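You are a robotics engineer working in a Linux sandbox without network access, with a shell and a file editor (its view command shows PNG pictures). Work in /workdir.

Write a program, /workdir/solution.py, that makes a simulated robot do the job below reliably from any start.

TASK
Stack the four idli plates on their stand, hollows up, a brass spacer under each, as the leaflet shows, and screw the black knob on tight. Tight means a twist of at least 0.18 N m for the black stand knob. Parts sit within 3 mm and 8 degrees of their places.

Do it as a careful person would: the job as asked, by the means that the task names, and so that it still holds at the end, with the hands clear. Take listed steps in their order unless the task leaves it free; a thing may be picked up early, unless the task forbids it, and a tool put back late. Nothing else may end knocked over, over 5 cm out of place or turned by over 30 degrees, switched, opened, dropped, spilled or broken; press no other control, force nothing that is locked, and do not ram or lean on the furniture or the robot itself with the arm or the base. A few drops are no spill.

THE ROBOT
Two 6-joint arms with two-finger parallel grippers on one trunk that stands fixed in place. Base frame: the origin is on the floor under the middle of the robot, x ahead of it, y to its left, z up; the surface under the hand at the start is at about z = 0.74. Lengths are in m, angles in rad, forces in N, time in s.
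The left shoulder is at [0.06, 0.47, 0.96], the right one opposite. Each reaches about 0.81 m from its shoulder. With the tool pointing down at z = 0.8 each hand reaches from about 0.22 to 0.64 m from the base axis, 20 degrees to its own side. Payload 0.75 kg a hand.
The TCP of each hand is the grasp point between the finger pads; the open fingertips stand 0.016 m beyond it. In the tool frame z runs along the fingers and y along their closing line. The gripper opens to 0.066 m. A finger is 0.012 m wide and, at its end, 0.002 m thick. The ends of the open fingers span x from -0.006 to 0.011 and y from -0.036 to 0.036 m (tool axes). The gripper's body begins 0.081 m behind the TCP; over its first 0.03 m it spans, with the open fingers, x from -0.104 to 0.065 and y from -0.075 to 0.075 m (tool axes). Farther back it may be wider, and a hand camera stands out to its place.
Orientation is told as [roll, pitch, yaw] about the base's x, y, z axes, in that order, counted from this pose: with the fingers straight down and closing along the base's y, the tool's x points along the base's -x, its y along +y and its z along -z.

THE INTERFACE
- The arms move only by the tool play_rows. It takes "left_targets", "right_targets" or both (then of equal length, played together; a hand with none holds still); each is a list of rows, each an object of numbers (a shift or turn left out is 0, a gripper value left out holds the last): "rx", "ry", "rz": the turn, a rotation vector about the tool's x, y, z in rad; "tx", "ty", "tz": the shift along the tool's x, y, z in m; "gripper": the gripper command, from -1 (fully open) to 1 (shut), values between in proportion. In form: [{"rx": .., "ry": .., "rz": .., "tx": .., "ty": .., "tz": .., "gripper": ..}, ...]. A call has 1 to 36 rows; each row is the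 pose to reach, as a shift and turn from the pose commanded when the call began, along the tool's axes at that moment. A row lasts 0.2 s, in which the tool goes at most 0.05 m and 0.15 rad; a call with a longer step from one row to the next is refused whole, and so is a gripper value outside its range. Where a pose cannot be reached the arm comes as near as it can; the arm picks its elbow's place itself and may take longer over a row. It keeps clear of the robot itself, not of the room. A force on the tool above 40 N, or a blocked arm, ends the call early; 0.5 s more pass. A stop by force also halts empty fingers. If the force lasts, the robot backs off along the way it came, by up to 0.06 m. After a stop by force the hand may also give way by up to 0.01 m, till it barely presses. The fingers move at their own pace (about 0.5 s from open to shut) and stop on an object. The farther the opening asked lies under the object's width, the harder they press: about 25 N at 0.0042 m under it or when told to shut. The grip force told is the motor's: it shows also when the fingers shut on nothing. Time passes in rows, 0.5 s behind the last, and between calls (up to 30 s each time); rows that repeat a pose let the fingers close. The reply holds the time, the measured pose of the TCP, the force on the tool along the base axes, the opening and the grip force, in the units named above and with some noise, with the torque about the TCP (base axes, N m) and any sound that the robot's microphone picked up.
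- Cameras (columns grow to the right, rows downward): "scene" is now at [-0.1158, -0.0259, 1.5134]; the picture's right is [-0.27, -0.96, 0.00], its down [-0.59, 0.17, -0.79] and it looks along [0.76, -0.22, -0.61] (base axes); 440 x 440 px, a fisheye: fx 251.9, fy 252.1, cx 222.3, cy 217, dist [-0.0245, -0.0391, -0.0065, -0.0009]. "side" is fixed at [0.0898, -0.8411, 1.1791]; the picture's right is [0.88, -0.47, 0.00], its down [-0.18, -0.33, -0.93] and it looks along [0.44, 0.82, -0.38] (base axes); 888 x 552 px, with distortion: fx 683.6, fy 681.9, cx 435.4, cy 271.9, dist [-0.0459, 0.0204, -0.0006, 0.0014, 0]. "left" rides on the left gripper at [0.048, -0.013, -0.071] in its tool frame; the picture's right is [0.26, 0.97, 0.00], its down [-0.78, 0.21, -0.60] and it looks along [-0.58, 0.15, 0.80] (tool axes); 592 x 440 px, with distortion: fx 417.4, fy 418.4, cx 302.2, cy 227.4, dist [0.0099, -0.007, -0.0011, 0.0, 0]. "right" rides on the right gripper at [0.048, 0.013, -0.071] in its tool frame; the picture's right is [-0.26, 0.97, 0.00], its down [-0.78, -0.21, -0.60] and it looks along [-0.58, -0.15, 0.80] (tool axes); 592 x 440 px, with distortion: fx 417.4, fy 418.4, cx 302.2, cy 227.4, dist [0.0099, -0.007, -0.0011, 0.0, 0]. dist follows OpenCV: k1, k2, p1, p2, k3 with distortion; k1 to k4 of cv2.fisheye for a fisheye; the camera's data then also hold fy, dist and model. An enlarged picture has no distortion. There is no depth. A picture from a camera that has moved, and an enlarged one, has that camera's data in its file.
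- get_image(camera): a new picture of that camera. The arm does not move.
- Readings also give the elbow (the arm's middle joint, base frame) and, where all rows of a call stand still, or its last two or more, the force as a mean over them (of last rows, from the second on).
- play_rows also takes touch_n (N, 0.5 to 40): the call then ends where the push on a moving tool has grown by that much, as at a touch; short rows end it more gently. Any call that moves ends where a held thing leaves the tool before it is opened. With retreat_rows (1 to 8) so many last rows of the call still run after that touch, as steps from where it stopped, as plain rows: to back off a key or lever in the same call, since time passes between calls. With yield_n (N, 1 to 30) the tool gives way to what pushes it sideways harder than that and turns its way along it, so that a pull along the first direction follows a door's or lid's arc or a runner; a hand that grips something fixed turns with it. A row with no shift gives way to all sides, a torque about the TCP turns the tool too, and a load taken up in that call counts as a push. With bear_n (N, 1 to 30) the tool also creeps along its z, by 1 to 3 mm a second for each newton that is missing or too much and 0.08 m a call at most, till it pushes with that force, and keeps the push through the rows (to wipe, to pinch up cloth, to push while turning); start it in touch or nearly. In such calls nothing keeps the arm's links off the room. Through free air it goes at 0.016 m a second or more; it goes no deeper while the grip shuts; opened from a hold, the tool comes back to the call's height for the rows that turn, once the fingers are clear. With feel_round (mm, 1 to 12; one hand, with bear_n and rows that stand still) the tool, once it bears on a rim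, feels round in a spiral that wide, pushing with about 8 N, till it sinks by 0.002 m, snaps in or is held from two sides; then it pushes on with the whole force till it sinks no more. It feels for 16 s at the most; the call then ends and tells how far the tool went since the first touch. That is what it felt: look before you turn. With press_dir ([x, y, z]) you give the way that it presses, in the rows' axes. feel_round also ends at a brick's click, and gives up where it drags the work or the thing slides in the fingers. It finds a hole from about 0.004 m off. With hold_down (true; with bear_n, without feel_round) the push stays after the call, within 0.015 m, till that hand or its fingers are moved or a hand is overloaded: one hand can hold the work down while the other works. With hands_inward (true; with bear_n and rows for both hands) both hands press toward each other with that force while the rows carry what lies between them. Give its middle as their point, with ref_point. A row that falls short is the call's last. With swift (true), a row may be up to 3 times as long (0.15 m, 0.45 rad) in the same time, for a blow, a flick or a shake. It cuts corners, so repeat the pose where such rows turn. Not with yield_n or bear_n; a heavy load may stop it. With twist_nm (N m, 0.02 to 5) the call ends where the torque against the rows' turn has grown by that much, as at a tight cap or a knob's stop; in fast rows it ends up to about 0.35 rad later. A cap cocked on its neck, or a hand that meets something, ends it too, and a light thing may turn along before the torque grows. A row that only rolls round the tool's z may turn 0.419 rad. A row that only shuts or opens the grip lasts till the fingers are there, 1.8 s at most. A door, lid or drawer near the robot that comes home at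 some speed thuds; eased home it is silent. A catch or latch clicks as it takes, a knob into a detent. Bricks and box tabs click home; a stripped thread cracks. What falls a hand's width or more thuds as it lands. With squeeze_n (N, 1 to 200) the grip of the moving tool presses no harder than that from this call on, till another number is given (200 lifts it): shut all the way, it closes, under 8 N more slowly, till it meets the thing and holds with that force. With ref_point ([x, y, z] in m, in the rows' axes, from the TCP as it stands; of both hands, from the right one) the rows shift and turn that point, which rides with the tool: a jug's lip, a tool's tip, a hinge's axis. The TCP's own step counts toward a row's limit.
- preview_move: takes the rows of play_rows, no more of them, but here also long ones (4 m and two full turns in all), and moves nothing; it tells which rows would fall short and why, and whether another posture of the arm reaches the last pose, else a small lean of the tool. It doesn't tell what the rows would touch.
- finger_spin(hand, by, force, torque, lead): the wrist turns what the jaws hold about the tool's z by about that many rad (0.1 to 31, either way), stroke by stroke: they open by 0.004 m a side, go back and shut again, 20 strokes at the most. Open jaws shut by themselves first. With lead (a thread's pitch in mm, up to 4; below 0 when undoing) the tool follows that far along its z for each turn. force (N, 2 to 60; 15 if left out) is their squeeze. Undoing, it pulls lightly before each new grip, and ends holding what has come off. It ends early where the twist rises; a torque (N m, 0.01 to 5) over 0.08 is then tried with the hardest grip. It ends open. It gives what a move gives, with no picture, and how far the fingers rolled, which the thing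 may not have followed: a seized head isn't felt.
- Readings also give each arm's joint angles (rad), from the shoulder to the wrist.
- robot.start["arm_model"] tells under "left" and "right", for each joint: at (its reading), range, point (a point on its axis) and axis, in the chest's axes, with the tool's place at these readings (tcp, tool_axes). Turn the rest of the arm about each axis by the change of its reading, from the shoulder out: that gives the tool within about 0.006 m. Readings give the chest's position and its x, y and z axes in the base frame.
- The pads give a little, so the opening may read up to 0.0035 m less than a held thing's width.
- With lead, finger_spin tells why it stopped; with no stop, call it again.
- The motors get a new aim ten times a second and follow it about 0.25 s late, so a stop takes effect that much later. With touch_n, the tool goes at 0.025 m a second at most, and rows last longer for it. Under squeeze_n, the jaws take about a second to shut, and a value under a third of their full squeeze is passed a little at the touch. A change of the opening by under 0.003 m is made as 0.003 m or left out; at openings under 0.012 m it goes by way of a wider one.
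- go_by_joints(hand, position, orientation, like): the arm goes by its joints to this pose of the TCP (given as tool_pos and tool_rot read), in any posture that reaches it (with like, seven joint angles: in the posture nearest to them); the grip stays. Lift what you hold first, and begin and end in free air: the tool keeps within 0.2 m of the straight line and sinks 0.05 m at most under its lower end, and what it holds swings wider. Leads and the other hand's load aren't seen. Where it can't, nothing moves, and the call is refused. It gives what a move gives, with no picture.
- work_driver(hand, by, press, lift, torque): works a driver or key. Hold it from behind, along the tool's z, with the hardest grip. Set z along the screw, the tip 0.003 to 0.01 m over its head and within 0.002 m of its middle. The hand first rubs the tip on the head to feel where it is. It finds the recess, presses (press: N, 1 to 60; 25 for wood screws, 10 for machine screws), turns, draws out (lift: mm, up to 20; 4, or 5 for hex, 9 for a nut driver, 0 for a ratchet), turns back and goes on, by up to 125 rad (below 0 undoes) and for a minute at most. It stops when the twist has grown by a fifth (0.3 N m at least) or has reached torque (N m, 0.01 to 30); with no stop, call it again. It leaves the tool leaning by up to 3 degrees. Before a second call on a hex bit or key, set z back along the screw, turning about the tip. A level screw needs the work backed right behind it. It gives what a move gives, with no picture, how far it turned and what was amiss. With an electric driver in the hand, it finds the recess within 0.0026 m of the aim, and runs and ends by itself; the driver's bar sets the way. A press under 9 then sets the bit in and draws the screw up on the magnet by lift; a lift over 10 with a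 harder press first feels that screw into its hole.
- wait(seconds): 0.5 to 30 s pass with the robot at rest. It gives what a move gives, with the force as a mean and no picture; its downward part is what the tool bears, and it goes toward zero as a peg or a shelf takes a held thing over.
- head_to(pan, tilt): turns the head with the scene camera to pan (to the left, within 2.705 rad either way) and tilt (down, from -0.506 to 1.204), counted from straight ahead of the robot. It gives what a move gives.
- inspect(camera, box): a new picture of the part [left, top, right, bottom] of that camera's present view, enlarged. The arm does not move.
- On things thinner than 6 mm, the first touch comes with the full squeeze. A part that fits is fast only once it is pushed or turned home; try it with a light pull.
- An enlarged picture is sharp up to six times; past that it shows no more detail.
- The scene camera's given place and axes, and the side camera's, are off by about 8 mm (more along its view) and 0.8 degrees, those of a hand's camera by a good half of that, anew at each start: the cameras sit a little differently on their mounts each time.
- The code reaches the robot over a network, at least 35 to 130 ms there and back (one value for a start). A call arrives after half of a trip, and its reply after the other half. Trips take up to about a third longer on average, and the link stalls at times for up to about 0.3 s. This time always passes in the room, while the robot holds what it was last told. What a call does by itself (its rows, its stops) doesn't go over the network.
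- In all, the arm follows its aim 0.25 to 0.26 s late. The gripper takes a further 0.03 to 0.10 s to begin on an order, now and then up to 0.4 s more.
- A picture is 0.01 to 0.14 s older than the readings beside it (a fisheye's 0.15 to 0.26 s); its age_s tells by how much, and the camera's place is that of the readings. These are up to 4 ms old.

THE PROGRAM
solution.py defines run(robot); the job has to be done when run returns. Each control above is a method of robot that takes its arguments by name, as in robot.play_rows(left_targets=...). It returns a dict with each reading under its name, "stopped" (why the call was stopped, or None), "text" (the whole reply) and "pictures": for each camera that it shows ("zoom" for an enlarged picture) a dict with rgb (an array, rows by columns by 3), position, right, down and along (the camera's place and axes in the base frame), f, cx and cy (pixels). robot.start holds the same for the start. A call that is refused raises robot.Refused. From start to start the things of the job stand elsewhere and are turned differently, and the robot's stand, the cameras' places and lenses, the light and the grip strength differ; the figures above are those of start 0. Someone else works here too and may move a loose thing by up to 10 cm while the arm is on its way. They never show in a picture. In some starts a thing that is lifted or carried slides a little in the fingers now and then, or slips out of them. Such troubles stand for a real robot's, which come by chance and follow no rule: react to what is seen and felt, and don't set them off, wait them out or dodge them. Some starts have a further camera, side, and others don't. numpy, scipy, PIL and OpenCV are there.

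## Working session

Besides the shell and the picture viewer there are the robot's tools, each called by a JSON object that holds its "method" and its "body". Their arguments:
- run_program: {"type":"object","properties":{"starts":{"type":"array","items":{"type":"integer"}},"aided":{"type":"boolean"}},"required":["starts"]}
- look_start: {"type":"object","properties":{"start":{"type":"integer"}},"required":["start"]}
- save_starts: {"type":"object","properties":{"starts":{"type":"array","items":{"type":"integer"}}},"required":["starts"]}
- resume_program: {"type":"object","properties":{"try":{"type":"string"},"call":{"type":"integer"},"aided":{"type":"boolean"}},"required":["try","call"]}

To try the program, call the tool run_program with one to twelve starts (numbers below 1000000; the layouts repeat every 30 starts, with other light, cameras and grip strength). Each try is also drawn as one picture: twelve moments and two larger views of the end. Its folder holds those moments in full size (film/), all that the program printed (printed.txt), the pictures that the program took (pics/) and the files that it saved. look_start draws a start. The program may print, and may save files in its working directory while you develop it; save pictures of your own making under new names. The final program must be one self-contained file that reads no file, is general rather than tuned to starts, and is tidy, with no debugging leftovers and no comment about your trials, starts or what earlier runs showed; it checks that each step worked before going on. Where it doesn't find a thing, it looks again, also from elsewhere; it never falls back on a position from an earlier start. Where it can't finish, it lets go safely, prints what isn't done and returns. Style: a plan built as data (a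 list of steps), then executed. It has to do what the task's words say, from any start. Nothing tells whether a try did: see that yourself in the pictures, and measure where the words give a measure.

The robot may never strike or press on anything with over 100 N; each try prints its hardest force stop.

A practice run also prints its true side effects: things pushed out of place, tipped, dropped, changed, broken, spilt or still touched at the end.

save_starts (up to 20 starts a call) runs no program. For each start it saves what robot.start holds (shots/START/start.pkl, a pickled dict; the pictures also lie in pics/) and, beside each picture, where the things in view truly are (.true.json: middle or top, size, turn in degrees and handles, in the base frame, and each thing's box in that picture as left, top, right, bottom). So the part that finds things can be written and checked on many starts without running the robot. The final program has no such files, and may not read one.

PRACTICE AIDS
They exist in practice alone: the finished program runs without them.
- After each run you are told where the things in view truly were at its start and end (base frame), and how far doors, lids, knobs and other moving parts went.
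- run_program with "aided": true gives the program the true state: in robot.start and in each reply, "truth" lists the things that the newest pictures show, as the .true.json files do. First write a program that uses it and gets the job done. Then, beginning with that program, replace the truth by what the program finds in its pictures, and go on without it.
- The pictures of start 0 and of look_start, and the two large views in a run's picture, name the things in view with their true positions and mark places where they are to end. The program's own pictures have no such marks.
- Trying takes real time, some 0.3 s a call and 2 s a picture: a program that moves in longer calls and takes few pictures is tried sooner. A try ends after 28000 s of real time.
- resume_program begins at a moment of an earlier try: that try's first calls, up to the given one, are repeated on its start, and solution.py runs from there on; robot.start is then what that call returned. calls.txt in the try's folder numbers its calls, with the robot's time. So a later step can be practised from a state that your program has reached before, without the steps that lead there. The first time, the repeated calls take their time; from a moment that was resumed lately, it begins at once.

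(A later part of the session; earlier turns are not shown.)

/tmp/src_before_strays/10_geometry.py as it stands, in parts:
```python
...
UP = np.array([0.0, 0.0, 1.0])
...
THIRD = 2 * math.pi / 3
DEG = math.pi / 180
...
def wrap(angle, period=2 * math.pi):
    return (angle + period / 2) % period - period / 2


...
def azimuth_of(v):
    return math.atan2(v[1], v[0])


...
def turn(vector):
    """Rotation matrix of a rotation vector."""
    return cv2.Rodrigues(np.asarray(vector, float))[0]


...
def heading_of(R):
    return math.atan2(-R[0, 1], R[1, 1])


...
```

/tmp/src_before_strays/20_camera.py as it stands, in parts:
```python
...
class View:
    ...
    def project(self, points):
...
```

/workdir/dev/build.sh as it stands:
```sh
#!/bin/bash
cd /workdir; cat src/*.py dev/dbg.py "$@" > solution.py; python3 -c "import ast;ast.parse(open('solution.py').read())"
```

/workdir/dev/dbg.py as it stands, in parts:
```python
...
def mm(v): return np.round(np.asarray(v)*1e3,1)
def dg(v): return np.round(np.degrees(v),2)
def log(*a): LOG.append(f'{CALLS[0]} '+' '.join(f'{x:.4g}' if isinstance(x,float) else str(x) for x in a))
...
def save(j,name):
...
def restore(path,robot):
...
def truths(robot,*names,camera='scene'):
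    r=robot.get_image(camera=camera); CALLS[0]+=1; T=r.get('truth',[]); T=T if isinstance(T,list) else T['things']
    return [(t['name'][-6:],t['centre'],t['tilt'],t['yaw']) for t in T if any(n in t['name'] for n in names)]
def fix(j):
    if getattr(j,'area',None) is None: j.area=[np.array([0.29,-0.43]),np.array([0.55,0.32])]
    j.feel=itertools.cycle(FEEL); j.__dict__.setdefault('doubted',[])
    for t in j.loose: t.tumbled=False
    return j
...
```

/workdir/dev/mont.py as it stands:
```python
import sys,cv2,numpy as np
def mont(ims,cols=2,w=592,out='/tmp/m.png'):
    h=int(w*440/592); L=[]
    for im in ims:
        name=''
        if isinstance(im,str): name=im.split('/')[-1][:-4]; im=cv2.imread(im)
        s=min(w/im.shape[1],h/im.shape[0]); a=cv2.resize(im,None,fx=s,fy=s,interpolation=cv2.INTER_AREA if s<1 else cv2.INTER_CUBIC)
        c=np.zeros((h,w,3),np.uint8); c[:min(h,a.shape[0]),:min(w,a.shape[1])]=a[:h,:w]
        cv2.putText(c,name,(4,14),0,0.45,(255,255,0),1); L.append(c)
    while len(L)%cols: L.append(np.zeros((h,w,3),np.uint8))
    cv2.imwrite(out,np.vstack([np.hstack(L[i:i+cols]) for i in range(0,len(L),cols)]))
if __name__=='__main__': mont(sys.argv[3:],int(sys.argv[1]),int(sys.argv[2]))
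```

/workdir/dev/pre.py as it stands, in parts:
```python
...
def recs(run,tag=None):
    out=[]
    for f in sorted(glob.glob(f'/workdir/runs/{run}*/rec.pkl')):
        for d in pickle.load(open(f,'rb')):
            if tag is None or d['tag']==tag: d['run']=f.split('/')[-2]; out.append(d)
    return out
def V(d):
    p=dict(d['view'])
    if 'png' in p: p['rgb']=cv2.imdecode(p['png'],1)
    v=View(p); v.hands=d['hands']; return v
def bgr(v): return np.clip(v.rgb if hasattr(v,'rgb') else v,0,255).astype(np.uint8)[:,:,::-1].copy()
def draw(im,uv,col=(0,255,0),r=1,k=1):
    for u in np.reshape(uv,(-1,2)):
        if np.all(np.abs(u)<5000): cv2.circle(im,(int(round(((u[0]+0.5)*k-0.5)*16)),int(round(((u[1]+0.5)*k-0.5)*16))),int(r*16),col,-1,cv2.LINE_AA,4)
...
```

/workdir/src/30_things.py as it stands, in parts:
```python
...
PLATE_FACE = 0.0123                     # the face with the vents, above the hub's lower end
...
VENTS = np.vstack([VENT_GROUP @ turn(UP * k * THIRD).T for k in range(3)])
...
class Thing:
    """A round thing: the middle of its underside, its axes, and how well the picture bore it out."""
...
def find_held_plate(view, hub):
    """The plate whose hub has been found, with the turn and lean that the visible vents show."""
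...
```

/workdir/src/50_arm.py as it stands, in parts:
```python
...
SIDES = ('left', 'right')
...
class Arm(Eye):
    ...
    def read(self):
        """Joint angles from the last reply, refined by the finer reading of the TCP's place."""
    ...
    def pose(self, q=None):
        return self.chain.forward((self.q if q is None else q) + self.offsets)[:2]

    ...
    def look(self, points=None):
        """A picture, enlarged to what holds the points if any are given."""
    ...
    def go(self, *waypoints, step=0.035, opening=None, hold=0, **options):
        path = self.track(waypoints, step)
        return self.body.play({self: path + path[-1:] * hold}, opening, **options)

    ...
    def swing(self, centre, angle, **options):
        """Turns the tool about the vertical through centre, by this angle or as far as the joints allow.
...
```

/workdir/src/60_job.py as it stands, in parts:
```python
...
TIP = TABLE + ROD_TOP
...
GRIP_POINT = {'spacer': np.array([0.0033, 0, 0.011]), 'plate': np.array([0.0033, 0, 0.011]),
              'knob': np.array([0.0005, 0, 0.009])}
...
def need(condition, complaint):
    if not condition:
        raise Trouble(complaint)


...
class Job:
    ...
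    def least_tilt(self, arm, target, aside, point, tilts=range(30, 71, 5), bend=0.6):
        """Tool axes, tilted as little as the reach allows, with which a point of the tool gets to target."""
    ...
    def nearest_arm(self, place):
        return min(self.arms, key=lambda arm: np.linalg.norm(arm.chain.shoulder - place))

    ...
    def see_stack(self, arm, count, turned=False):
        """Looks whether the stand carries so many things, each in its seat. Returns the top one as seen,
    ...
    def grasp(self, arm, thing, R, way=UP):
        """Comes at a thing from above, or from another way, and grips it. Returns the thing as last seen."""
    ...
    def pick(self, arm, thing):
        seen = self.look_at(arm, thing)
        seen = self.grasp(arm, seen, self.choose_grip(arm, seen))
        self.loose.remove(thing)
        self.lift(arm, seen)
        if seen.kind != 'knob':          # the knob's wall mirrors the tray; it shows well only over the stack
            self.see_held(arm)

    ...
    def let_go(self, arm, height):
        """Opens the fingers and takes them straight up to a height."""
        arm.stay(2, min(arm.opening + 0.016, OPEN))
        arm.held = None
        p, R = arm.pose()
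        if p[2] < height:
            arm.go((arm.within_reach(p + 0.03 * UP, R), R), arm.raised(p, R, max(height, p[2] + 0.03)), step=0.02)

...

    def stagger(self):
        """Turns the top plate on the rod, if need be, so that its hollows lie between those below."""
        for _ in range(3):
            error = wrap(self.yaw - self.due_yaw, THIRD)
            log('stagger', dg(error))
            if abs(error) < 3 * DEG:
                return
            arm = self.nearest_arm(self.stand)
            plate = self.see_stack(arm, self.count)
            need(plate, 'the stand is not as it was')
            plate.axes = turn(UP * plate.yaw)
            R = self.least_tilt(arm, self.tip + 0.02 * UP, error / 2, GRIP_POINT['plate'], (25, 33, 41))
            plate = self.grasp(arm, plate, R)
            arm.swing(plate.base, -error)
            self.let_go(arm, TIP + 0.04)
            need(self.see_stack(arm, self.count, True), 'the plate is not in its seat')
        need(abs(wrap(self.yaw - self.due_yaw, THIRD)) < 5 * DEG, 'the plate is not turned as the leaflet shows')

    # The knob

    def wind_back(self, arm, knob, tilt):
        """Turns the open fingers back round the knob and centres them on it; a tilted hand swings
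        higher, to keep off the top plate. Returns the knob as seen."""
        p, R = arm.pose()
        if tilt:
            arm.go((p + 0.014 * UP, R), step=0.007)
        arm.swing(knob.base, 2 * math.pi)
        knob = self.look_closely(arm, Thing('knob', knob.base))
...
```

```bash
cd /workdir; cat runs/047*/log.txt | cut -c1-260; grep -n "stagger\|top plate" runs/046_start68/log.txt | cut -c1-200
```

```text
239 top plate [0.  0.3 1.4] [ 0.19 -0.16] 8.75 12
240 Y0 8.7 [(0.782, 30.0), (0.82, -21.0), (0.83, 146.0)]
242 close [0.5 0.6 0.1] 0.75 0.04
247 settle [ 0.5 -0.4  0.4]
248 width 0.019
249 Y grasp [(0.782, 30.0), (0.82, -21.0), (0.83, 146.0)] [ 0.8992  0.4938  1.6918  0.0994  0.5392 -0.1374]
251 Y swing (-0.15184364492350666, None) -8.53 [(0.782, 30.0), (0.82, -20.0), (0.83, 146.0)] [ 0.9293  0.494   1.6919 -0.058   0.5369  0.1604]
253 Y open -8.6 [(0.782, 30.0), (0.82, -20.0), (0.83, 146.0)]
256 Y up [(0.782, 30.0), (0.82, -20.0), (0.83, 146.0)]
258 top plate [-0.6  0.7  1.5] [ 0.16 -0.17] 9.27 12
259 Y0 8.7 [(0.782, 30.0), (0.82, -20.0), (0.83, 146.0)]
261 close [ 0.6  0.4 -0.3] 0.7917 0.06
265 settle [0.  0.1 0.3]
266 width 0.0189
267 Y grasp [(0.782, 30.0), (0.82, -20.0), (0.83, 146.0)] [ 0.9005  0.4928  1.6924  0.0961  0.5423 -0.1329]
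269 Y swing (-0.15184364492350666, None) -8.6 [(0.782, 30.0), (0.82, -20.0), (0.83, 146.0)] [ 0.9309  0.4924  1.6952 -0.0632  0.5333  0.1679]
271 Y open -8.52 [(0.782, 30.0), (0.82, -20.0), (0.83, 146.0)]
274 Y up [(0.782, 30.0), (0.82, -17.0), (0.83, 146.0)]
276 top plate [-0.7  0.2  1.4] [ 0.17 -0.2 ] 11.94 12
277 Y0 -8.7 [(0.782, 30.0), (0.82, -17.0), (0.83, 146.0)]
279 close [0.8 0.3 0.1] 0.8194 0.05
283 settle [0.2 0.3 0.2]
284 width 0.0182
285 Y grasp [(0.782, 30.0), (0.82, -17.0), (0.83, 146.0)] [ 0.9312  0.4902  1.6957 -0.0599  0.54    0.167 ]
287 Y swing (0.15184364492350666, None) 8.49 [(0.782, 31.0), (0.821, -9.0), (0.83, 146.0)] [ 0.9003  0.4916  1.6934  0.0907  0.5428 -0.1263]
289 Y open 8.67 [(0.782, 31.0), (0.82, -9.0), (0.83, 146.0)]
292 Y up [(0.782, 31.0), (0.82, -9.0), (0.83, 146.0)]
294 top plate [ 0.4 -0.7  1.6] [ 0.17 -0.16] 16.56 12
295 Y0 -8.7 [(0.782, 31.0), (0.82, -9.0), (0.83, 146.0)]
297 close [ 0.7  0.3 -0.2] 0.8056 0.02
301 settle [0.5 0.1 0.4]
302 width 0.0189
303 Y grasp [(0.782, 30.0), (0.82, -9.0), (0.83, 146.0)] [ 0.931   0.4892  1.7002 -0.0588  0.5337  0.1622]
305 Y swing (0.15184364492350666, None) 8.79 [(0.782, 30.0), (0.821, -9.0), (0.83, 146.0)] [ 0.8993  0.4901  1.6992  0.1023  0.5322 -0.1456]
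307 Y open 8.75 [(0.782, 30.0), (0.82, -9.0), (0.83, 146.0)]
310 Y up [(0.782, 30.0), (0.82, -9.0), (0.83, 146.0)]
312 top plate [0.2 1.  2. ] [ 0.12 -0.26] 8.6 12
313 Y0 20 [(0.782, 30.0), (0.82, -9.0), (0.83, 146.0)]
315 close [ 0.2  0.2 -0.9] 0.7361 0.05
321 settle [-0.4  0.   0.1]
322 width 0.018
323 Y grasp [(0.782, 31.0), (0.82, -6.0), (0.83, 146.0)] [ 0.8843  0.4957  1.6834  0.1848  0.5678 -0.3183]
325 Y swing (-0.3490658503988659, None) -20.04 [(0.782, 30.0), (0.82, -26.0), (0.83, 146.0)] [ 0.9513  0.4944  1.6845 -0.1424  0.5727  0.3419]
327 Y open -20.33 [(0.782, 30.0), (0.82, -26.0), (0.83, 146.0)]
330 Y up [(0.782, 30.0), (0.82, -26.0), (0.83, 146.0)]
332 top plate [-2.9 -0.5  1.5] [ 0.24 -0.21] -7.63 12
333 Y0 -20 [(0.782, 30.0), (0.82, -26.0), (0.83, 146.0)]
335 close [1.2 0.3 0. ] 0.8056 0.07
337 settle [-0.2  0.4 -0.4]
338 width 0.018
339 Y grasp [(0.782, 30.0), (0.82, -26.0), (0.83, 146.0)] [ 0.9509  0.4915  1.6911 -0.1481  0.5557  0.3418]
341 Y swing (0.3490658503988659, None) 20.03 [(0.782, 30.0), (0.821, -6.0), (0.83, 146.0)] [ 0.8834  0.4922  1.6882  0.1901  0.5656 -0.3283]
343 Y open 20.02 [(0.782, 30.0), (0.82, -6.0), (0.83, 146.0)]
346 Y up [(0.782, 30.0), (0.82, -5.0), (0.83, 146.0)]
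71:158 top plate [-1.2 -0.5  1.3] [ 0.2  -0.23] -59.21 12
72:158 ===== stagger plate 1 150.8
73:158 stagger 0
97:201 top plate [-0.9 -0.1  1.2] [ 0.19 -0.17] 0.02 12
124:237 top plate [-0.3 -0.7  1.6] [ 0.18 -0.19] -51.27 12
125:237 ===== stagger plate 2 237
126:237 stagger 8.73
127:239 top plate [-0.3  0.2  1.4] [ 0.2  -0.17] 8.81 12
131:250 top plate [-0.3  0.1  1.3] [ 0.19 -0.16] 8.72 12
132:250 stagger 8.72
133:252 top plate [-0.3  0.2  1.1] [ 0.21 -0.18] 8.73 12
137:265 top plate [0.2 0.1 1.6] [ 0.18 -0.19] 13.27 12
138:265 stagger 13.27
139:267 top plate [-0.1 -0.2  1.2] [ 0.16 -0.14] 13.31 12
143:280 top plate [-0.   0.2  1.4] [ 0.18 -0.16] 8.28 12
144:280 TROUBLE stagger plate 2 the plate is not turned as the leaflet shows 
147:294 stagger 8.28
148:296 top plate [-0.5 -1.8  1.3] [ 0.18 -0.19] 8.27 12
152:308 top plate [-0.4 -0.   1.3] [ 0.22 -0.19] 11.83 12
153:308 stagger 11.83
154:310 top plate [ 0.4 -0.4  1.4] [ 0.19 -0.15] 11.79 12
158:330 top plate [0.3 0.5 1.6] [ 0.16 -0.19] 8.96 12
159:330 stagger 8.96
160:332 top plate [-0.3 -0.1  1.4] [ 0.18 -0.14] 8.99 12
164:346 top plate [-0.4 -0.1  1.1] [ 0.17 -0.14] 11.68 12
165:346 TROUBLE stagger plate 2 the plate is not turned as the leaflet shows 
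168:360 stagger 11.68
169:362 top plate [-0.3 -1.5  1.8] [ 0.17 -0.22] 11.66 12
173:375 top plate [-1.2 -1.   1.5] [ 0.14 -0.2 ] 11.59 12
174:375 stagger 11.59
175:377 top plate [-0.2 -0.3  1.4] [ 0.2  -0.18] 11.59 12
179:390 top plate [-0.6 -0.3  1.4] [ 0.16 -0.12] 8.13 12
180:390 stagger 8.13
181:392 top plate [-0.5  0.1  1.4] [ 0.18 -0.12] 8.13 12
185:403 top plate [-2.1  2.7  1.2] [ 0.19 -0.19] 1.86 12
187:406 top plate [ 0.5  2.2 -0.7] [-0.3  -0.14] 1.36 12
209:456 top plate [-0.3  0.3 -1. ] [-0.24 -0.2 ] 1.89 12
238:506 top plate [-0.4  0.3 -1.3] [-0.18 -0.25] 59.1 10
239:506 ===== stagger plate 3 507.7
240:506 stagger -0.9
265:550 top plate [-0.4  0.8 -1.1] [-0.47 -0.38] -0.65 11
287:584 top plate [ 0.5 -0.1 -0.9] [-0.28 -0.24] -58.96 12
288:584 ===== stagger plate 4 589.1
289:584 stagger 1.04
291:587 top plate [-0.1 -2.7  1.5] [ 0.22 -0.23] 1.49 12
307:626 top plate [-0.2  1.3  1.4] [ 0.21 -0.21] 0.28 12
309:628 VERDICT [0.782, 0.82, 0.858, 0.896] stagger [1, -2, 1] [(0.83, 146.0), (0.927, 165.0)] top -29
311:630 top plate [0.3 0.6 1.5] [ 0.13 -0.16] 1.04 12
340:715 top plate [-7. -5.  1.] [ 0.13 -0.15] 59.69 8
343:718 VERDICT [0.782, 0.82, 0.858, 0.896] stagger [2, -3, 1] [(0.83, -34.0), (0.922, -159.0)] top 150
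```

```bash
cd /workdir; cat > dev/s1.py <<'EOF'
def yaws(robot):
    return [(t[1][2],t[3]) for t in sorted(truths(robot,'plate','foot'),key=lambda t:t[1][2]) if abs(t[1][1]+0.05)<0.05]
@guarded
def run(robot):
    j=fix(restore(glob.glob('/workdir/runs/046_start68/state_0237*')[0],robot))
    for error in np.radians([8.7,4,-8.7,-4,6,-6,10]):
        arm = j.nearest_arm(j.stand)
        plate = j.see_stack(arm, j.count)
        plate.axes = turn(UP * plate.yaw)
        R = j.least_tilt(arm, j.tip + 0.02 * UP, error / 2, GRIP_POINT['plate'], (25, 33, 41))
        log('Y0',dg(error),yaws(robot))
        plate = j.grasp(arm, plate, R)
        h=heading_of(arm.pose()[1]); log('Y grasp',yaws(robot),j.body.now[arm.side+'_gripper_force'])
        p,R=arm.pose()
        arm.go((p+0.008*UP,R),step=0.004)
        log('Y lift',mm(arm.pose()[0]-p),yaws(robot),arm.opening)
        a=arm.swing(plate.base, -error)
        log('Y swing',dg(heading_of(arm.pose()[1])-h),yaws(robot),arm.opening)
        p1,R=arm.pose()
        arm.go((np.r_[p1[:2],p[2]],R),step=0.004)
        log('Y down',mm(arm.pose()[0]-p),yaws(robot),arm.opening)
        j.let_go(arm, TIP + 0.04)
        log('Y up',yaws(robot))
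import glob
EOF
dev/build.sh dev/s1.py
```

```text
(no output)
```

{"method": "resume_program", "body": {"try": "046_start68", "call": 237, "aided": true}}

```text
start 68: the program ran to its end; ended at 358 s after 150 calls; force stops 0; side effects: none; picture: runs/048_start68/film.png
truly, at the start (base frame, m): idli stand foot middle [0.465, -0.01, 0.83], turned 145.0 degrees; brass spacer middle [0.288, 0.204, 0.751], turned -93.0 degrees; idli plate middle [0.334, 0.339, 0.755], turned -93.0 degrees; brass spacer middle [0.295, -0.225, 0.751], turned -90.0 degrees; idli plate middle [0.334, -0.362, 0.755], turned -65.0 degrees; brass spacer middle [0.348, 0.201, 0.751], turned -93.0 degrees; idli plate middle [0.525, 0.235, 0.756], turned 4.0 degrees; brass spacer middle [0.355, -0.225, 0.751], turned -90.0 degrees; idli plate middle [0.508, -0.29, 0.755], turned -15.0 degrees; black stand knob middle [0.475, -0.418, 0.758], turned -90.0 degrees; green drying tray middle [0.418, 0.292, 0.746], turned -93.0 degrees; orange drying tray middle [0.42, -0.32, 0.746], turned -90.0 degrees; idli stand leaflet middle [0.729, 0.042, 0.873], turned -89.0 degrees
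truly, at the end (base frame, m): idli stand foot middle [0.364, -0.069, 0.83], turned 146.0 degrees; brass spacer middle [0.288, 0.204, 0.751], turned -93.0 degrees; idli plate middle [0.334, 0.339, 0.755], turned -93.0 degrees; idli plate middle [0.364, -0.069, 0.782], turned 31.0 degrees; brass spacer middle [0.348, 0.201, 0.751], turned -93.0 degrees; idli plate middle [0.525, 0.235, 0.756], turned 4.0 degrees; idli plate middle [0.365, -0.069, 0.82], turned -22.0 degrees; black stand knob middle [0.475, -0.418, 0.758], turned -90.0 degrees; orange drying tray middle [0.42, -0.32, 0.746], turned -90.0 degrees; green drying tray middle [0.418, 0.292, 0.746], turned -93.0 degrees; idli stand leaflet middle [0.729, 0.042, 0.873], turned -89.0 degrees
```

```bash
cd /workdir; grep " Y\|Trace\|Troub" runs/048*/log.txt | cut -c1-200
```

```text
240 Y0 8.7 [(0.782, 30.0), (0.82, -21.0), (0.83, 146.0)]
247 Y grasp [(0.782, 30.0), (0.82, -21.0), (0.83, 146.0)] 25.3
249 Y lift [-1.2 -2.   0.1] [(0.782, 30.0), (0.821, -12.0), (0.83, 146.0)] 0.0182
251 Y swing -8.34 [(0.782, 30.0), (0.821, -20.0), (0.83, 146.0)] 0.0182
253 Y down [-1.5 -1.2  0.7] [(0.782, 30.0), (0.821, -20.0), (0.83, 146.0)] 0.018
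256 Y up [(0.782, 30.0), (0.82, -20.0), (0.83, 146.0)]
259 Y0 4 [(0.782, 30.0), (0.82, -20.0), (0.83, 146.0)]
271 Y grasp [(0.782, 31.0), (0.821, -15.0), (0.83, 146.0)] 25.1
273 Y lift [-1.5 -3.   0.3] [(0.782, 31.0), (0.821, -14.0), (0.83, 146.0)] 0.0182
275 Y swing -3.63 [(0.782, 31.0), (0.821, -18.0), (0.83, 146.0)] 0.0182
277 Y down [-1.5 -3.7  0.8] [(0.782, 31.0), (0.821, -18.0), (0.83, 146.0)] 0.0182
280 Y up [(0.782, 31.0), (0.82, -18.0), (0.83, 146.0)]
283 Y0 -8.7 [(0.782, 31.0), (0.82, -18.0), (0.83, 146.0)]
295 Y grasp [(0.782, 31.0), (0.82, -18.0), (0.83, 146.0)] 24.9
297 Y lift [-1.7 -3.5  0.7] [(0.782, 31.0), (0.821, -18.0), (0.83, 146.0)] 0.0182
299 Y swing 9.01 [(0.782, 31.0), (0.821, -9.0), (0.83, 146.0)] 0.0182
301 Y down [-0.9 -3.8  0.1] [(0.782, 31.0), (0.821, -9.0), (0.83, 146.0)] 0.0182
304 Y up [(0.782, 31.0), (0.82, -9.0), (0.83, 146.0)]
307 Y0 -4 [(0.782, 31.0), (0.82, -9.0), (0.83, 146.0)]
315 Y grasp [(0.782, 31.0), (0.821, -17.0), (0.83, 146.0)] 25.1
317 Y lift [-1.5 -2.6  0.3] [(0.782, 31.0), (0.821, -17.0), (0.83, 146.0)] 0.0182
319 Y swing 3.62 [(0.782, 31.0), (0.821, -13.0), (0.83, 146.0)] 0.0182
321 Y down [-1.5 -3.   0.6] [(0.782, 31.0), (0.821, -13.0), (0.83, 146.0)] 0.0182
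324 Y up [(0.782, 31.0), (0.82, -13.0), (0.83, 146.0)]
327 Y0 6 [(0.782, 31.0), (0.82, -13.0), (0.83, 146.0)]
336 Y grasp [(0.782, 31.0), (0.82, -13.0), (0.83, 146.0)] 24.9
338 Y lift [-1.4 -2.8  1.9] [(0.782, 31.0), (0.822, -13.0), (0.83, 146.0)] 0.018
340 Y swing -6.06 [(0.782, 31.0), (0.823, -19.0), (0.83, 146.0)] 0.018
342 Y down [-1.1 -2.   3. ] [(0.782, 31.0), (0.823, -19.0), (0.83, 146.0)] 0.018
345 Y up [(0.782, 31.0), (0.82, -19.0), (0.83, 146.0)]
348 Y0 -6 [(0.782, 31.0), (0.82, -19.0), (0.83, 146.0)]
356 Y grasp [(0.782, 31.0), (0.82, -19.0), (0.83, 146.0)] 24.9
358 Y lift [-1.3 -1.8  0.5] [(0.782, 31.0), (0.821, -19.0), (0.83, 146.0)] 0.0182
360 Y swing 5.73 [(0.782, 31.0), (0.822, -13.0), (0.83, 146.0)] 0.0182
362 Y down [-1.3 -0.9  1.8] [(0.782, 31.0), (0.822, -13.0), (0.83, 146.0)] 0.0182
365 Y up [(0.782, 31.0), (0.82, -13.0), (0.83, 146.0)]
368 Y0 10 [(0.782, 31.0), (0.82, -13.0), (0.83, 146.0)]
378 Y grasp [(0.782, 31.0), (0.821, -12.0), (0.83, 146.0)] 25.1
380 Y lift [-0.5 -2.5  0.2] [(0.782, 31.0), (0.821, -12.0), (0.83, 146.0)] 0.018
382 Y swing -10.17 [(0.782, 31.0), (0.823, -22.0), (0.83, 146.0)] 0.018
384 Y down [-0.  -1.4  2.6] [(0.782, 31.0), (0.823, -22.0), (0.83, 146.0)] 0.018
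387 Y up [(0.782, 31.0), (0.82, -22.0), (0.83, 146.0)]
```

```bash
cd /workdir; python3 - <<'EOF'
p='src/60_job.py'; s=open(p).read()
old="""            plate = self.grasp(arm, plate, R)
            arm.swing(plate.base, -error)
            self.let_go(arm, TIP + 0.04)
"""
new="""            wanted = Thing('plate', self.grasp(arm, plate, R).base, turn(UP * self.due_yaw))
            for _ in range(3):           # the hub may roll in the fingers
                arm.swing(wanted.base, -error)
                seen = find_held_plate(arm.look(), wanted)
                error = wrap(seen.yaw - self.due_yaw, THIRD) if seen else 0
                log('  swung', dg(error), seen and seen.quality, arm.opening)
                if abs(error) < 1.5 * DEG:
                    break
            self.let_go(arm, TIP + 0.04)
"""
assert old in s
open(p,'w').write(s.replace(old,new))
EOF
cat > dev/s1.py <<'EOF'
def yaws(robot):
    return [(t[1][2],t[3]) for t in sorted(truths(robot,'plate','foot'),key=lambda t:t[1][2]) if abs(t[1][1]+0.05)<0.05]
@guarded
def run(robot):
    j=fix(restore(glob.glob('/workdir/runs/046_start68/state_0237*')[0],robot))
    j.__dict__.setdefault('rise',0.0)
    for change in np.radians([0,9,-5,-10,6,-25,12,14,-4]):
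        j.due_yaw+=change
        log('Y0',dg(change),yaws(robot))
        try: j.stagger()
        except Trouble as t: log('TROUBLE',t)
        log('Y1',yaws(robot))
import glob
EOF
dev/build.sh dev/s1.py
```

```text
(no output)
```

{"method": "resume_program", "body": {"try": "046_start68", "call": 237, "aided": true}}

```text
start 68: the program ran to its end; ended at 448 s after 220 calls; force stops 0; side effects: none; picture: runs/049_start68/film.png
truly, at the start (base frame, m): idli stand foot middle [0.465, -0.01, 0.83], turned 145.0 degrees; brass spacer middle [0.288, 0.204, 0.751], turned -93.0 degrees; idli plate middle [0.334, 0.339, 0.755], turned -93.0 degrees; brass spacer middle [0.295, -0.225, 0.751], turned -90.0 degrees; idli plate middle [0.334, -0.362, 0.755], turned -65.0 degrees; brass spacer middle [0.348, 0.201, 0.751], turned -93.0 degrees; idli plate middle [0.525, 0.235, 0.756], turned 4.0 degrees; brass spacer middle [0.355, -0.225, 0.751], turned -90.0 degrees; idli plate middle [0.508, -0.29, 0.755], turned -15.0 degrees; black stand knob middle [0.475, -0.418, 0.758], turned -90.0 degrees; green drying tray middle [0.418, 0.292, 0.746], turned -93.0 degrees; orange drying tray middle [0.42, -0.32, 0.746], turned -90.0 degrees; idli stand leaflet middle [0.729, 0.042, 0.873], turned -89.0 degrees
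truly, at the end (base frame, m): idli stand foot middle [0.37, -0.05, 0.83], turned 146.0 degrees; brass spacer middle [0.288, 0.204, 0.751], turned -93.0 degrees; idli plate middle [0.334, 0.339, 0.755], turned -93.0 degrees; idli plate middle [0.37, -0.05, 0.782], turned 30.0 degrees; brass spacer middle [0.348, 0.201, 0.751], turned -93.0 degrees; idli plate middle [0.525, 0.235, 0.756], turned 4.0 degrees; idli plate middle [0.371, -0.05, 0.82], turned -31.0 degrees; black stand knob middle [0.475, -0.418, 0.758], turned -90.0 degrees; orange drying tray middle [0.42, -0.32, 0.746], turned -90.0 degrees; green drying tray middle [0.418, 0.292, 0.746], turned -93.0 degrees
```

```bash
cd /workdir; grep " Y\|Trace\|TROU\|swung\|stagger" runs/049*/log.txt | cut -c1-200
```

```text
238 Y0 0 [(0.782, 30.0), (0.82, -21.0), (0.83, 146.0)]
238 stagger 8.73
248   swung 0 None 0.0182
252 stagger 9.49
264   swung 0 None 0.018
268 stagger 10.13
279   swung 0 None 0.0182
283 TROUBLE the plate is not turned as the leaflet shows
284 Y1 [(0.782, 30.0), (0.82, -21.0), (0.83, 146.0)]
285 Y0 9 [(0.782, 30.0), (0.82, -21.0), (0.83, 146.0)]
285 stagger -0.87
286 Y1 [(0.782, 30.0), (0.82, -21.0), (0.83, 146.0)]
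287 Y0 -5 [(0.782, 30.0), (0.82, -21.0), (0.83, 146.0)]
287 stagger 4.13
296   swung 0 None 0.018
300 stagger 9.82
311   swung 0 None 0.0182
315 stagger 6.59
328   swung 0 None 0.0182
332 TROUBLE the plate is not turned as the leaflet shows
333 Y1 [(0.782, 31.0), (0.82, -18.0), (0.83, 146.0)]
334 Y0 -10 [(0.782, 31.0), (0.82, -18.0), (0.83, 146.0)]
334 stagger 17.78
343   swung 0 None 0.0182
347 stagger 12.05
361   swung 2.66 3 0.019
363   swung 0.63 3 0.019
367 stagger -0.8
368 Y1 [(0.782, 30.0), (0.82, -36.0), (0.83, 146.0)]
369 Y0 6 [(0.782, 30.0), (0.82, -36.0), (0.83, 146.0)]
369 stagger -6.8
379   swung 0 None 0.0194
383 stagger 1.02
384 Y1 [(0.782, 31.0), (0.82, -28.0), (0.83, 146.0)]
385 Y0 -25 [(0.782, 31.0), (0.82, -28.0), (0.83, 146.0)]
385 stagger 26.02
395   swung 0 None 0.0194
399 stagger 0.53
400 Y1 [(0.782, 30.0), (0.82, -54.0), (0.83, 146.0)]
401 Y0 12 [(0.782, 30.0), (0.82, -54.0), (0.83, 146.0)]
401 stagger -11.47
418   swung -9.89 4 0.018
420   swung -0.32 4 0.0182
424 stagger -0.77
425 Y1 [(0.782, 30.0), (0.82, -43.0), (0.83, 146.0)]
426 Y0 14 [(0.782, 30.0), (0.82, -43.0), (0.83, 146.0)]
426 stagger -14.77
435   swung 0 None 0.0194
439 stagger -0.24
440 Y1 [(0.782, 31.0), (0.82, -29.0), (0.83, 146.0)]
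441 Y0 -4 [(0.782, 31.0), (0.82, -29.0), (0.83, 146.0)]
441 stagger 3.76
452   swung 0 None 0.0194
456 stagger 1.37
457 Y1 [(0.782, 30.0), (0.82, -31.0), (0.83, 146.0)]
```

```bash
cd /workdir; cat dev/pre.py; ls runs/049_start68/pics | head -30
```

```text
import sys,json,glob,os
for f in sorted(glob.glob('/workdir/src/*.py')): exec(open(f).read())
exec(open('/workdir/dev/dbg.py').read())
sys.path.insert(0,'/workdir/dev')
from mont import mont
def load(path):
    d=json.load(open(path+'.json')); d['rgb']=cv2.imread(path+'.png')[:,:,::-1].copy(); return d
def recs(run,tag=None):
    out=[]
    for f in sorted(glob.glob(f'/workdir/runs/{run}*/rec.pkl')):
        for d in pickle.load(open(f,'rb')):
            if tag is None or d['tag']==tag: d['run']=f.split('/')[-2]; out.append(d)
    return out
def V(d):
    p=dict(d['view'])
    if 'png' in p: p['rgb']=cv2.imdecode(p['png'],1)
    v=View(p); v.hands=d['hands']; return v
def bgr(v): return np.clip(v.rgb if hasattr(v,'rgb') else v,0,255).astype(np.uint8)[:,:,::-1].copy()
def draw(im,uv,col=(0,255,0),r=1,k=1):
    for u in np.reshape(uv,(-1,2)):
        if np.all(np.abs(u)<5000): cv2.circle(im,(int(round(((u[0]+0.5)*k-0.5)*16)),int(round(((u[1]+0.5)*k-0.5)*16))),int(r*16),col,-1,cv2.LINE_AA,4)
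def counts(run):
    out=[]
    for l in open(f'/workdir/runs/{run}/log.txt'):
        if '=====' in l:
            w=l.split(); c=None
            if w[2]=='put': c=2*(int(w[4])-1)+(w[3]=='plate')
            if w[2]=='set': c=8
            if w[2]=='bring': c=0
            if c is not None: out.append((int(w[0]),c))
    return out
def count_at(d): return ([0]+[c for k,c in counts(d['run']) if k<d['call']])[-1]

def show(v,t,half=0.035,text=''):
    P=t.at(HEIGHT[t.kind]/2); uv=v.project(P); r=half*v.pixels_per_metre(P); k=200/r
    im=(255*(bgr(v)/255)**0.7).astype(np.uint8); M=np.float32([[k,0,200-uv[0]*k],[0,k,200-uv[1]*k]]); im=cv2.warpAffine(im,M,(540,400))
    draw(im,(v.project(tumbled_edges(v,t)[:,:3])-uv)*k+200,r=1.8); cv2.putText(im,text,(5,20),0,0.6,(255,255,0),2); return im
270_zoom.json
270_zoom.png
271_scene.json
271_scene.png
273_zoom.json
273_zoom.png
275_zoom.json
275_zoom.png
281_right.json
281_right.png
286_zoom.json
286_zoom.png
288_zoom.json
288_zoom.png
290_zoom.json
290_zoom.png
298_right.json
298_right.png
303_zoom.json
303_zoom.png
305_zoom.json
305_zoom.png
307_zoom.json
307_zoom.png
314_right.json
314_right.png
319_zoom.json
319_zoom.png
320_scene.json
320_scene.png
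```

```bash
cd /workdir; cat > /tmp/a.py <<'EOF'
exec(open('/workdir/dev/pre.py').read())
ims=[]
for d in recs('049','stagger')[:6]:
    v=V(d); w=d['loc']['wanted']; im=bgr(v)
    draw(im,v.project(VENTS@w['axes'].T+w['base']+PLATE_FACE*UP),r=1.5); ims.append(im)
cv2.imwrite('/tmp/a.png',np.vstack([np.hstack(ims[:3]),np.hstack(ims[3:6])]))
EOF
python3 /tmp/a.py
```

```text
(no output)
```

View /tmp/a.png

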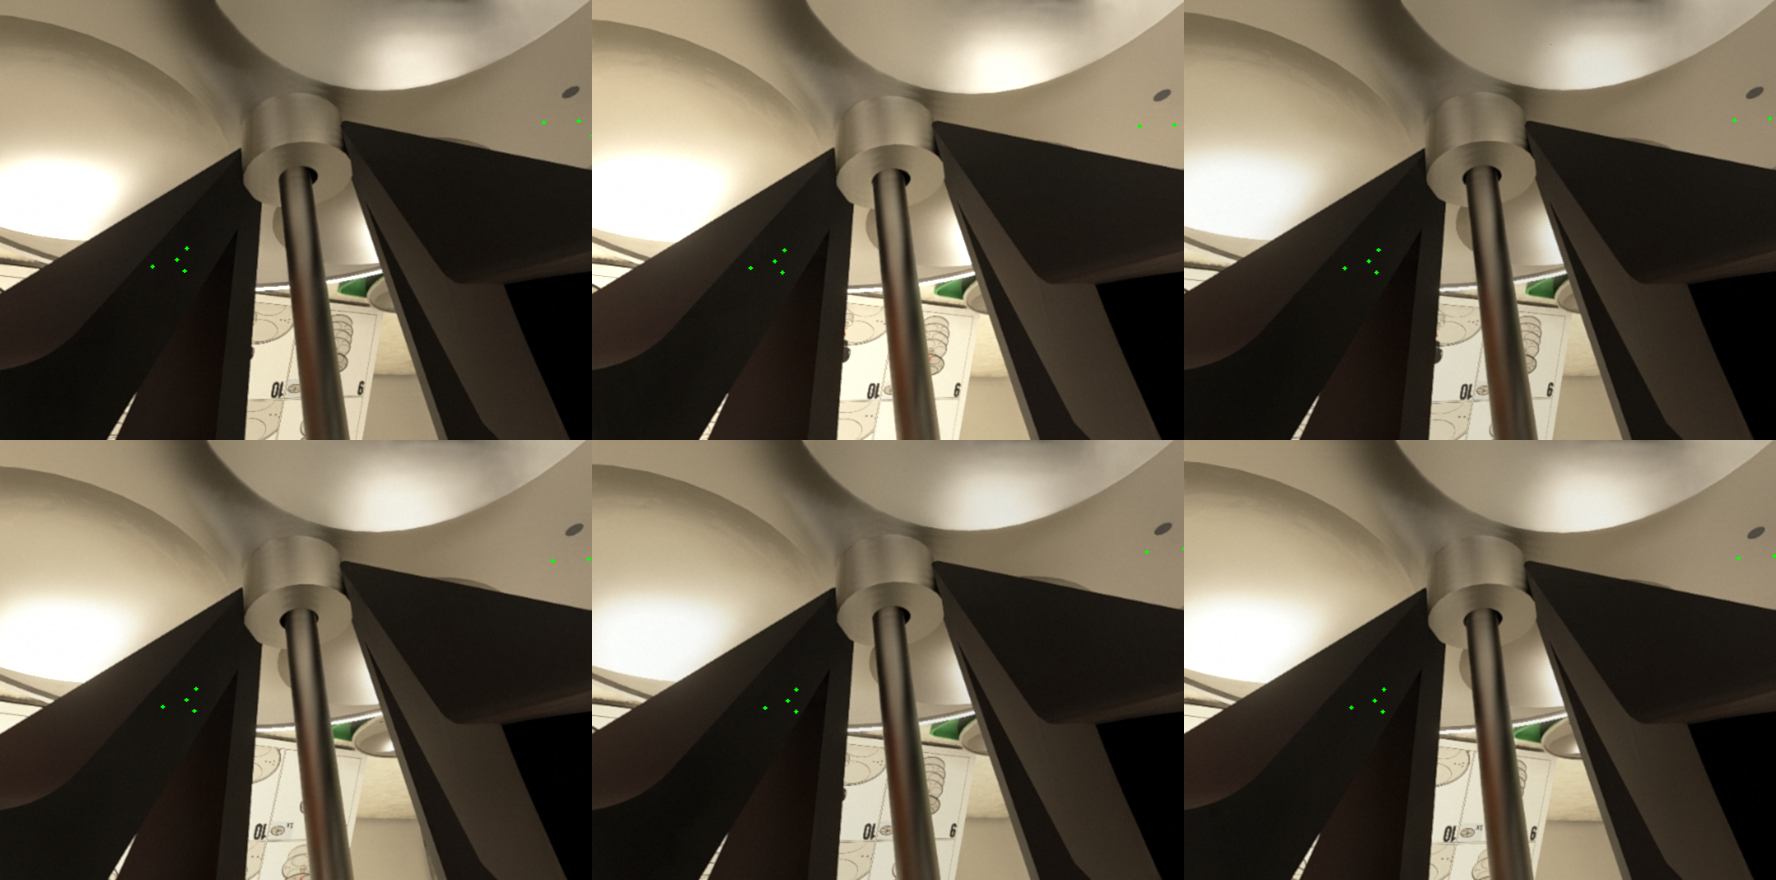

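```bash
cd /workdir; cat > /tmp/a.py <<'EOF'
exec(open('/workdir/dev/pre.py').read())
out=[]
for run in ('043','044','046'):
  last=None
  for d in recs(run,'see_held'):
    if d['zoom'] or d['loc'].get('kind')!='plate': continue
    v=V(d); s=d['loc']['seen']; hub=Thing('plate',s['base'],s['axes']); R=d['loc']['R']; p=d['loc']['p']
    op=d['hands'][SIDES.index(d['side'])][2]
    pl=find_held_plate(v,hub)
    before=wrap(azimuth_of(d['loc']['axes'][:,0])-heading_of(R),THIRD)
    out.append((p[2]<0.88,before,wrap(pl.yaw-heading_of(R),THIRD) if pl else np.nan,op,SIDES.index(d['side'])))
o=np.array(out,float); np.save('/tmp/o.npy',o)
a=o[o[:,0]==1]; a=a[a[:,1].argsort()]
for r in a: print(f'{dg(r[1]):7.1f} {dg(r[2]):7.1f} {dg(r[2]-r[1]):6.1f} {r[3]} {int(r[4])}')
EOF
python3 /tmp/a.py | pr -3 -t -w 130
```

```text
  -57.8	  -57.8	   0.1 0.0192 1		      -7.2    -7.3   -0.1 0.0191 1	      	 30.2	  nan	 nan 0.0195 0
  -57.6	  -57.4	   0.2 0.0194 1		      -7.2    -7.3   -0.0 0.0191 1	      	 30.6	 30.8	 0.2 0.0195 1
  -57.5	  -57.4	   0.1 0.0195 1		      -7.2    -7.3   -0.1 0.0191 0	      	 31.7	  nan	 nan 0.0193 0
  -57.2	  -56.8	   0.4 0.0193 1		      -7.2    -7.0    0.2 0.018 0	      	 32.6	 32.5	-0.1 0.0194 1
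  -57.2	    nan	   nan 0.0192 1		      -7.2     nan    nan 0.0182 0	      	 34.9	 35.2	 0.3 0.0193 1
  -56.7	  -56.8	  -0.1 0.0195 1		      -7.1    -7.6   -0.5 0.0192 1	      	 35.0	 35.2	 0.2 0.0192 1
  -56.6	  -56.5	   0.1 0.0192 1		      -7.1    -6.9    0.2 0.0192 1	      	 35.4	 35.7	 0.2 0.0192 1
  -56.4	  -56.4	   0.0 0.0194 1		      -7.1    -6.7    0.4 0.0191 1	      	 35.8	  nan	 nan 0.0192 0
  -51.1	  -50.9	   0.2 0.0191 1		      -7.0    -7.0   -0.0 0.019 1	      	 36.2	 36.2	-0.0 0.0194 1
  -51.0	  -50.3	   0.7 0.019 1		      -6.9     nan    nan 0.0182 0	      	 36.8	 36.7	-0.1 0.018 0
  -49.6	    nan	   nan 0.0192 0		      -6.8    -6.9   -0.1 0.0192 1	      	 37.3	 37.5	 0.2 0.018 0
  -48.6	    nan	   nan 0.0194 0		      -6.6    -2.8    3.8 0.019 1	      	 37.6	 37.4	-0.1 0.0191 1
  -46.5	    nan	   nan 0.0182 1		      -6.4    -5.5    0.8 0.019 1	      	 37.8	 37.9	 0.1 0.0192 1
  -45.4	  -44.4	   1.0 0.0185 1		      -6.2    -6.0    0.1 0.0192 1	      	 37.8	 37.7	-0.1 0.018 0
  -42.7	    nan	   nan 0.0181 1		      -4.3    -4.0    0.3 0.0189 0	      	 38.2	 38.6	 0.5 0.019 1
  -42.3	  -38.9	   3.4 0.0183 1		      -2.7    -5.1   -2.5 0.0179 0	      	 38.4	 38.3	-0.1 0.0192 1
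  -37.1	  -37.1	  -0.0 0.0194 0		      -2.1    -5.2   -3.1 0.0181 0	      	 38.5	 38.7	 0.2 0.0182 0
  -25.7	  -27.4	  -1.7 0.0187 0		      -1.9     7.1    9.0 0.0181 0	      	 38.8	 38.5	-0.3 0.018 0
  -22.8	    nan	   nan 0.0191 0		      -1.7    -1.4    0.3 0.0187 0	      	 39.0	 39.2	 0.2 0.019 0
  -22.5	  -22.7	  -0.2 0.0191 1		      -0.3     0.1    0.3 0.0186 0	      	 39.6	  nan	 nan 0.0191 0
  -21.7	  -21.8	  -0.1 0.0191 1		      -0.2     7.4    7.7 0.018 0	      	 40.1	 40.4	 0.4 0.019 0
  -21.5	  -21.3	   0.2 0.0194 1		       0.1     0.2    0.1 0.0187 1	      	 40.1	 40.1	 0.0 0.0192 0
  -21.2	    nan	   nan 0.0193 1		       0.9     5.8    4.9 0.0181 1	      	 40.8	 40.9	 0.1 0.0189 0
  -20.3	  -20.1	   0.2 0.0195 1		       2.8     5.5    2.7 0.0181 1	      	 41.1	 41.2	 0.1 0.0189 0
  -19.3	  -19.3	  -0.0 0.0192 1		       3.4     6.0    2.6 0.0182 1	      	 41.3	  nan	 nan 0.019 0
  -18.7	  -18.5	   0.2 0.0193 1		       3.9     nan    nan 0.0188 0	      	 42.6	  nan	 nan 0.0188 1
  -18.5	  -18.2	   0.3 0.0188 0		       4.5     4.4   -0.1 0.0191 0	      	 43.2	 43.0	-0.2 0.0187 1
  -15.5	    nan	   nan 0.0189 0		       6.8     nan    nan 0.018 0	      	 45.1	 45.2	 0.1 0.0187 0
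  -15.1	  -15.1	   0.1 0.0193 1		       7.3     7.3   -0.1 0.0183 0	      	 45.4	 51.1	 5.7 0.018 0
  -14.6	  -14.5	   0.1 0.0192 1		       7.5     7.5    0.0 0.0181 0	      	 45.6	  nan	 nan 0.018 1
  -14.3	  -14.2	   0.1 0.0195 1		       7.5     7.5   -0.1 0.0182 0	      	 45.7	 46.3	 0.6 0.0185 0
  -14.1	  -14.1	  -0.1 0.0194 1		      10.2     nan    nan 0.0182 1	      	 45.9	  nan	 nan 0.018 1
  -13.0	  -13.1	  -0.1 0.0192 1		      11.5     8.6   -2.9 0.0182 0	      	 47.3	 52.1	 4.8 0.0182 0
  -12.2	  -12.5	  -0.3 0.0192 1		      16.2     nan    nan 0.0185 0	      	 48.2	 50.4	 2.2 0.0182 0
  -12.0	  -11.8	   0.2 0.0194 1		      16.4    15.7   -0.8 0.0189 0	      	 48.3	 50.8	 2.5 0.0181 0
  -11.7	    nan	   nan 0.0181 0		      16.5    15.8   -0.6 0.0189 0	      	 48.5	 50.4	 1.9 0.018 0
  -11.6	  -11.4	   0.2 0.0192 1		      19.7     nan    nan 0.0191 0	      	 48.6	 48.7	 0.1 0.0194 0
  -11.0	   -8.7	   2.3 0.0182 0		      21.0     nan    nan 0.019 0	      	 49.0	  nan	 nan 0.0181 1
   -9.5	   -9.3	   0.2 0.0181 0		      21.3    21.0   -0.3 0.0191 0	      	 49.0	 49.2	 0.2 0.0192 0
   -9.5	    nan	   nan 0.018 0		      23.7    23.6   -0.1 0.0192 0	      	 49.1	  nan	 nan 0.018 1
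   -9.2	    nan	   nan 0.0179 0		      26.8    26.6   -0.2 0.0194 1	      	 50.4	 50.8	 0.4 0.0191 0
   -7.7	   -6.4	   1.3 0.0192 1		      29.1    29.5    0.4 0.0194 0	      	 52.4	 52.4	-0.1 0.0182 0
   -7.6	   -7.6	   0.0 0.019 1		      29.6    29.7    0.1 0.0193 1	      	 56.2	 52.8	-3.4 0.0181 0
   -7.5	   -7.4	   0.1 0.019 1		      30.0     nan    nan 0.0194 1	      	 56.9	 53.1	-3.7 0.0183 0
   -7.5	   -7.5	   0.0 0.0192 0		      30.2     nan    nan 0.0193 0
```

```bash
cd /workdir; python3 - <<'EOF'
p='src/60_job.py'; s=open(p).read()
a=s.index("    def stagger(self):"); b=s.index("    # The knob\n")
new='''    def stagger(self):
        """Turns the top plate on the rod, if need be, so that its hollows lie between those below.
        The hub may roll in the fingers, so each try takes it from another side."""
        for aside in (0, 0.3, -0.3, 0.15):
            error = wrap(self.yaw - self.due_yaw, THIRD)
            log('stagger', dg(error))
            if abs(error) < 3 * DEG:
                return
            arm = self.nearest_arm(self.stand)
            plate = self.see_stack(arm, self.count)
            need(plate, 'the stand is not as it was')
            plate.axes = turn(UP * plate.yaw)
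            R = self.least_tilt(arm, self.tip + 0.02 * UP, aside + error / 2, GRIP_POINT['plate'], (25, 33, 41))
            plate = self.grasp(arm, plate, R)
            arm.swing(plate.base, -error)
            self.let_go(arm, TIP + 0.04)
            need(self.see_stack(arm, self.count, True), 'the plate is not in its seat')
        need(abs(wrap(self.yaw - self.due_yaw, THIRD)) < 5 * DEG, 'the plate is not turned as the leaflet shows')

'''
open(p,'w').write(s[:a]+new+s[b:])
EOF
dev/build.sh dev/s1.py
```

```text
(no output)
```

{"method": "resume_program", "body": {"try": "046_start68", "call": 237, "aided": true}}

```text
start 68: the program ran to its end; ended at 456 s after 214 calls; force stops 0; side effects: none; picture: runs/050_start68/film.png
truly, at the start (base frame, m): idli stand foot middle [0.465, -0.01, 0.83], turned 145.0 degrees; brass spacer middle [0.288, 0.204, 0.751], turned -93.0 degrees; idli plate middle [0.334, 0.339, 0.755], turned -93.0 degrees; brass spacer middle [0.295, -0.225, 0.751], turned -90.0 degrees; idli plate middle [0.334, -0.362, 0.755], turned -65.0 degrees; brass spacer middle [0.348, 0.201, 0.751], turned -93.0 degrees; idli plate middle [0.525, 0.235, 0.756], turned 4.0 degrees; brass spacer middle [0.355, -0.225, 0.751], turned -90.0 degrees; idli plate middle [0.508, -0.29, 0.755], turned -15.0 degrees; black stand knob middle [0.475, -0.418, 0.758], turned -90.0 degrees; green drying tray middle [0.418, 0.292, 0.746], turned -93.0 degrees; orange drying tray middle [0.42, -0.32, 0.746], turned -90.0 degrees; idli stand leaflet middle [0.729, 0.042, 0.873], turned -89.0 degrees
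truly, at the end (base frame, m): idli stand foot middle [0.372, -0.052, 0.83], turned 146.0 degrees; brass spacer middle [0.288, 0.204, 0.751], turned -93.0 degrees; idli plate middle [0.334, 0.339, 0.755], turned -93.0 degrees; idli plate middle [0.372, -0.052, 0.782], turned 30.0 degrees; brass spacer middle [0.348, 0.201, 0.751], turned -93.0 degrees; idli plate middle [0.525, 0.235, 0.756], turned 4.0 degrees; idli plate middle [0.371, -0.052, 0.82], turned -30.0 degrees; black stand knob middle [0.475, -0.418, 0.758], turned -90.0 degrees; orange drying tray middle [0.42, -0.32, 0.746], turned -90.0 degrees; green drying tray middle [0.418, 0.292, 0.746], turned -93.0 degrees
```

```bash
cd /workdir; grep " Y\|Trace\|TROU\|swung\|stagger" runs/050*/log.txt | cut -c1-200
```

```text
238 Y0 0 [(0.782, 30.0), (0.82, -21.0), (0.83, 146.0)]
238 stagger 8.73
252 stagger 9.14
267 stagger 0.1
268 Y1 [(0.782, 30.0), (0.82, -29.0), (0.83, 146.0)]
269 Y0 9 [(0.782, 30.0), (0.82, -29.0), (0.83, 146.0)]
269 stagger -8.9
282 stagger 0.69
283 Y1 [(0.782, 30.0), (0.82, -20.0), (0.83, 147.0)]
284 Y0 -5 [(0.782, 30.0), (0.82, -20.0), (0.83, 147.0)]
284 stagger 5.69
299 stagger 7.95
311 stagger 0.4
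312 Y1 [(0.782, 30.0), (0.82, -25.0), (0.83, 147.0)]
313 Y0 -10 [(0.782, 30.0), (0.82, -25.0), (0.83, 147.0)]
313 stagger 10.4
326 stagger 2.49
327 Y1 [(0.782, 30.0), (0.82, -33.0), (0.83, 147.0)]
328 Y0 6 [(0.782, 30.0), (0.82, -33.0), (0.83, 147.0)]
328 stagger -3.51
343 stagger 0.35
344 Y1 [(0.782, 30.0), (0.82, -29.0), (0.83, 147.0)]
345 Y0 -25 [(0.782, 30.0), (0.82, -29.0), (0.83, 147.0)]
345 stagger 25.35
358 stagger 0.74
359 Y1 [(0.782, 30.0), (0.82, -54.0), (0.83, 147.0)]
360 Y0 12 [(0.782, 30.0), (0.82, -54.0), (0.83, 147.0)]
360 stagger -11.26
373 stagger -11.23
390 stagger 5.04
403 stagger 9.13
421 Y1 [(0.782, 30.0), (0.82, -40.0), (0.83, 146.0)]
422 Y0 14 [(0.782, 30.0), (0.82, -40.0), (0.83, 146.0)]
422 stagger -11.79
435 stagger -0.34
436 Y1 [(0.782, 30.0), (0.82, -29.0), (0.83, 146.0)]
437 Y0 -4 [(0.782, 30.0), (0.82, -29.0), (0.83, 146.0)]
437 stagger 3.66
450 stagger 2.18
451 Y1 [(0.782, 30.0), (0.82, -30.0), (0.83, 146.0)]
```

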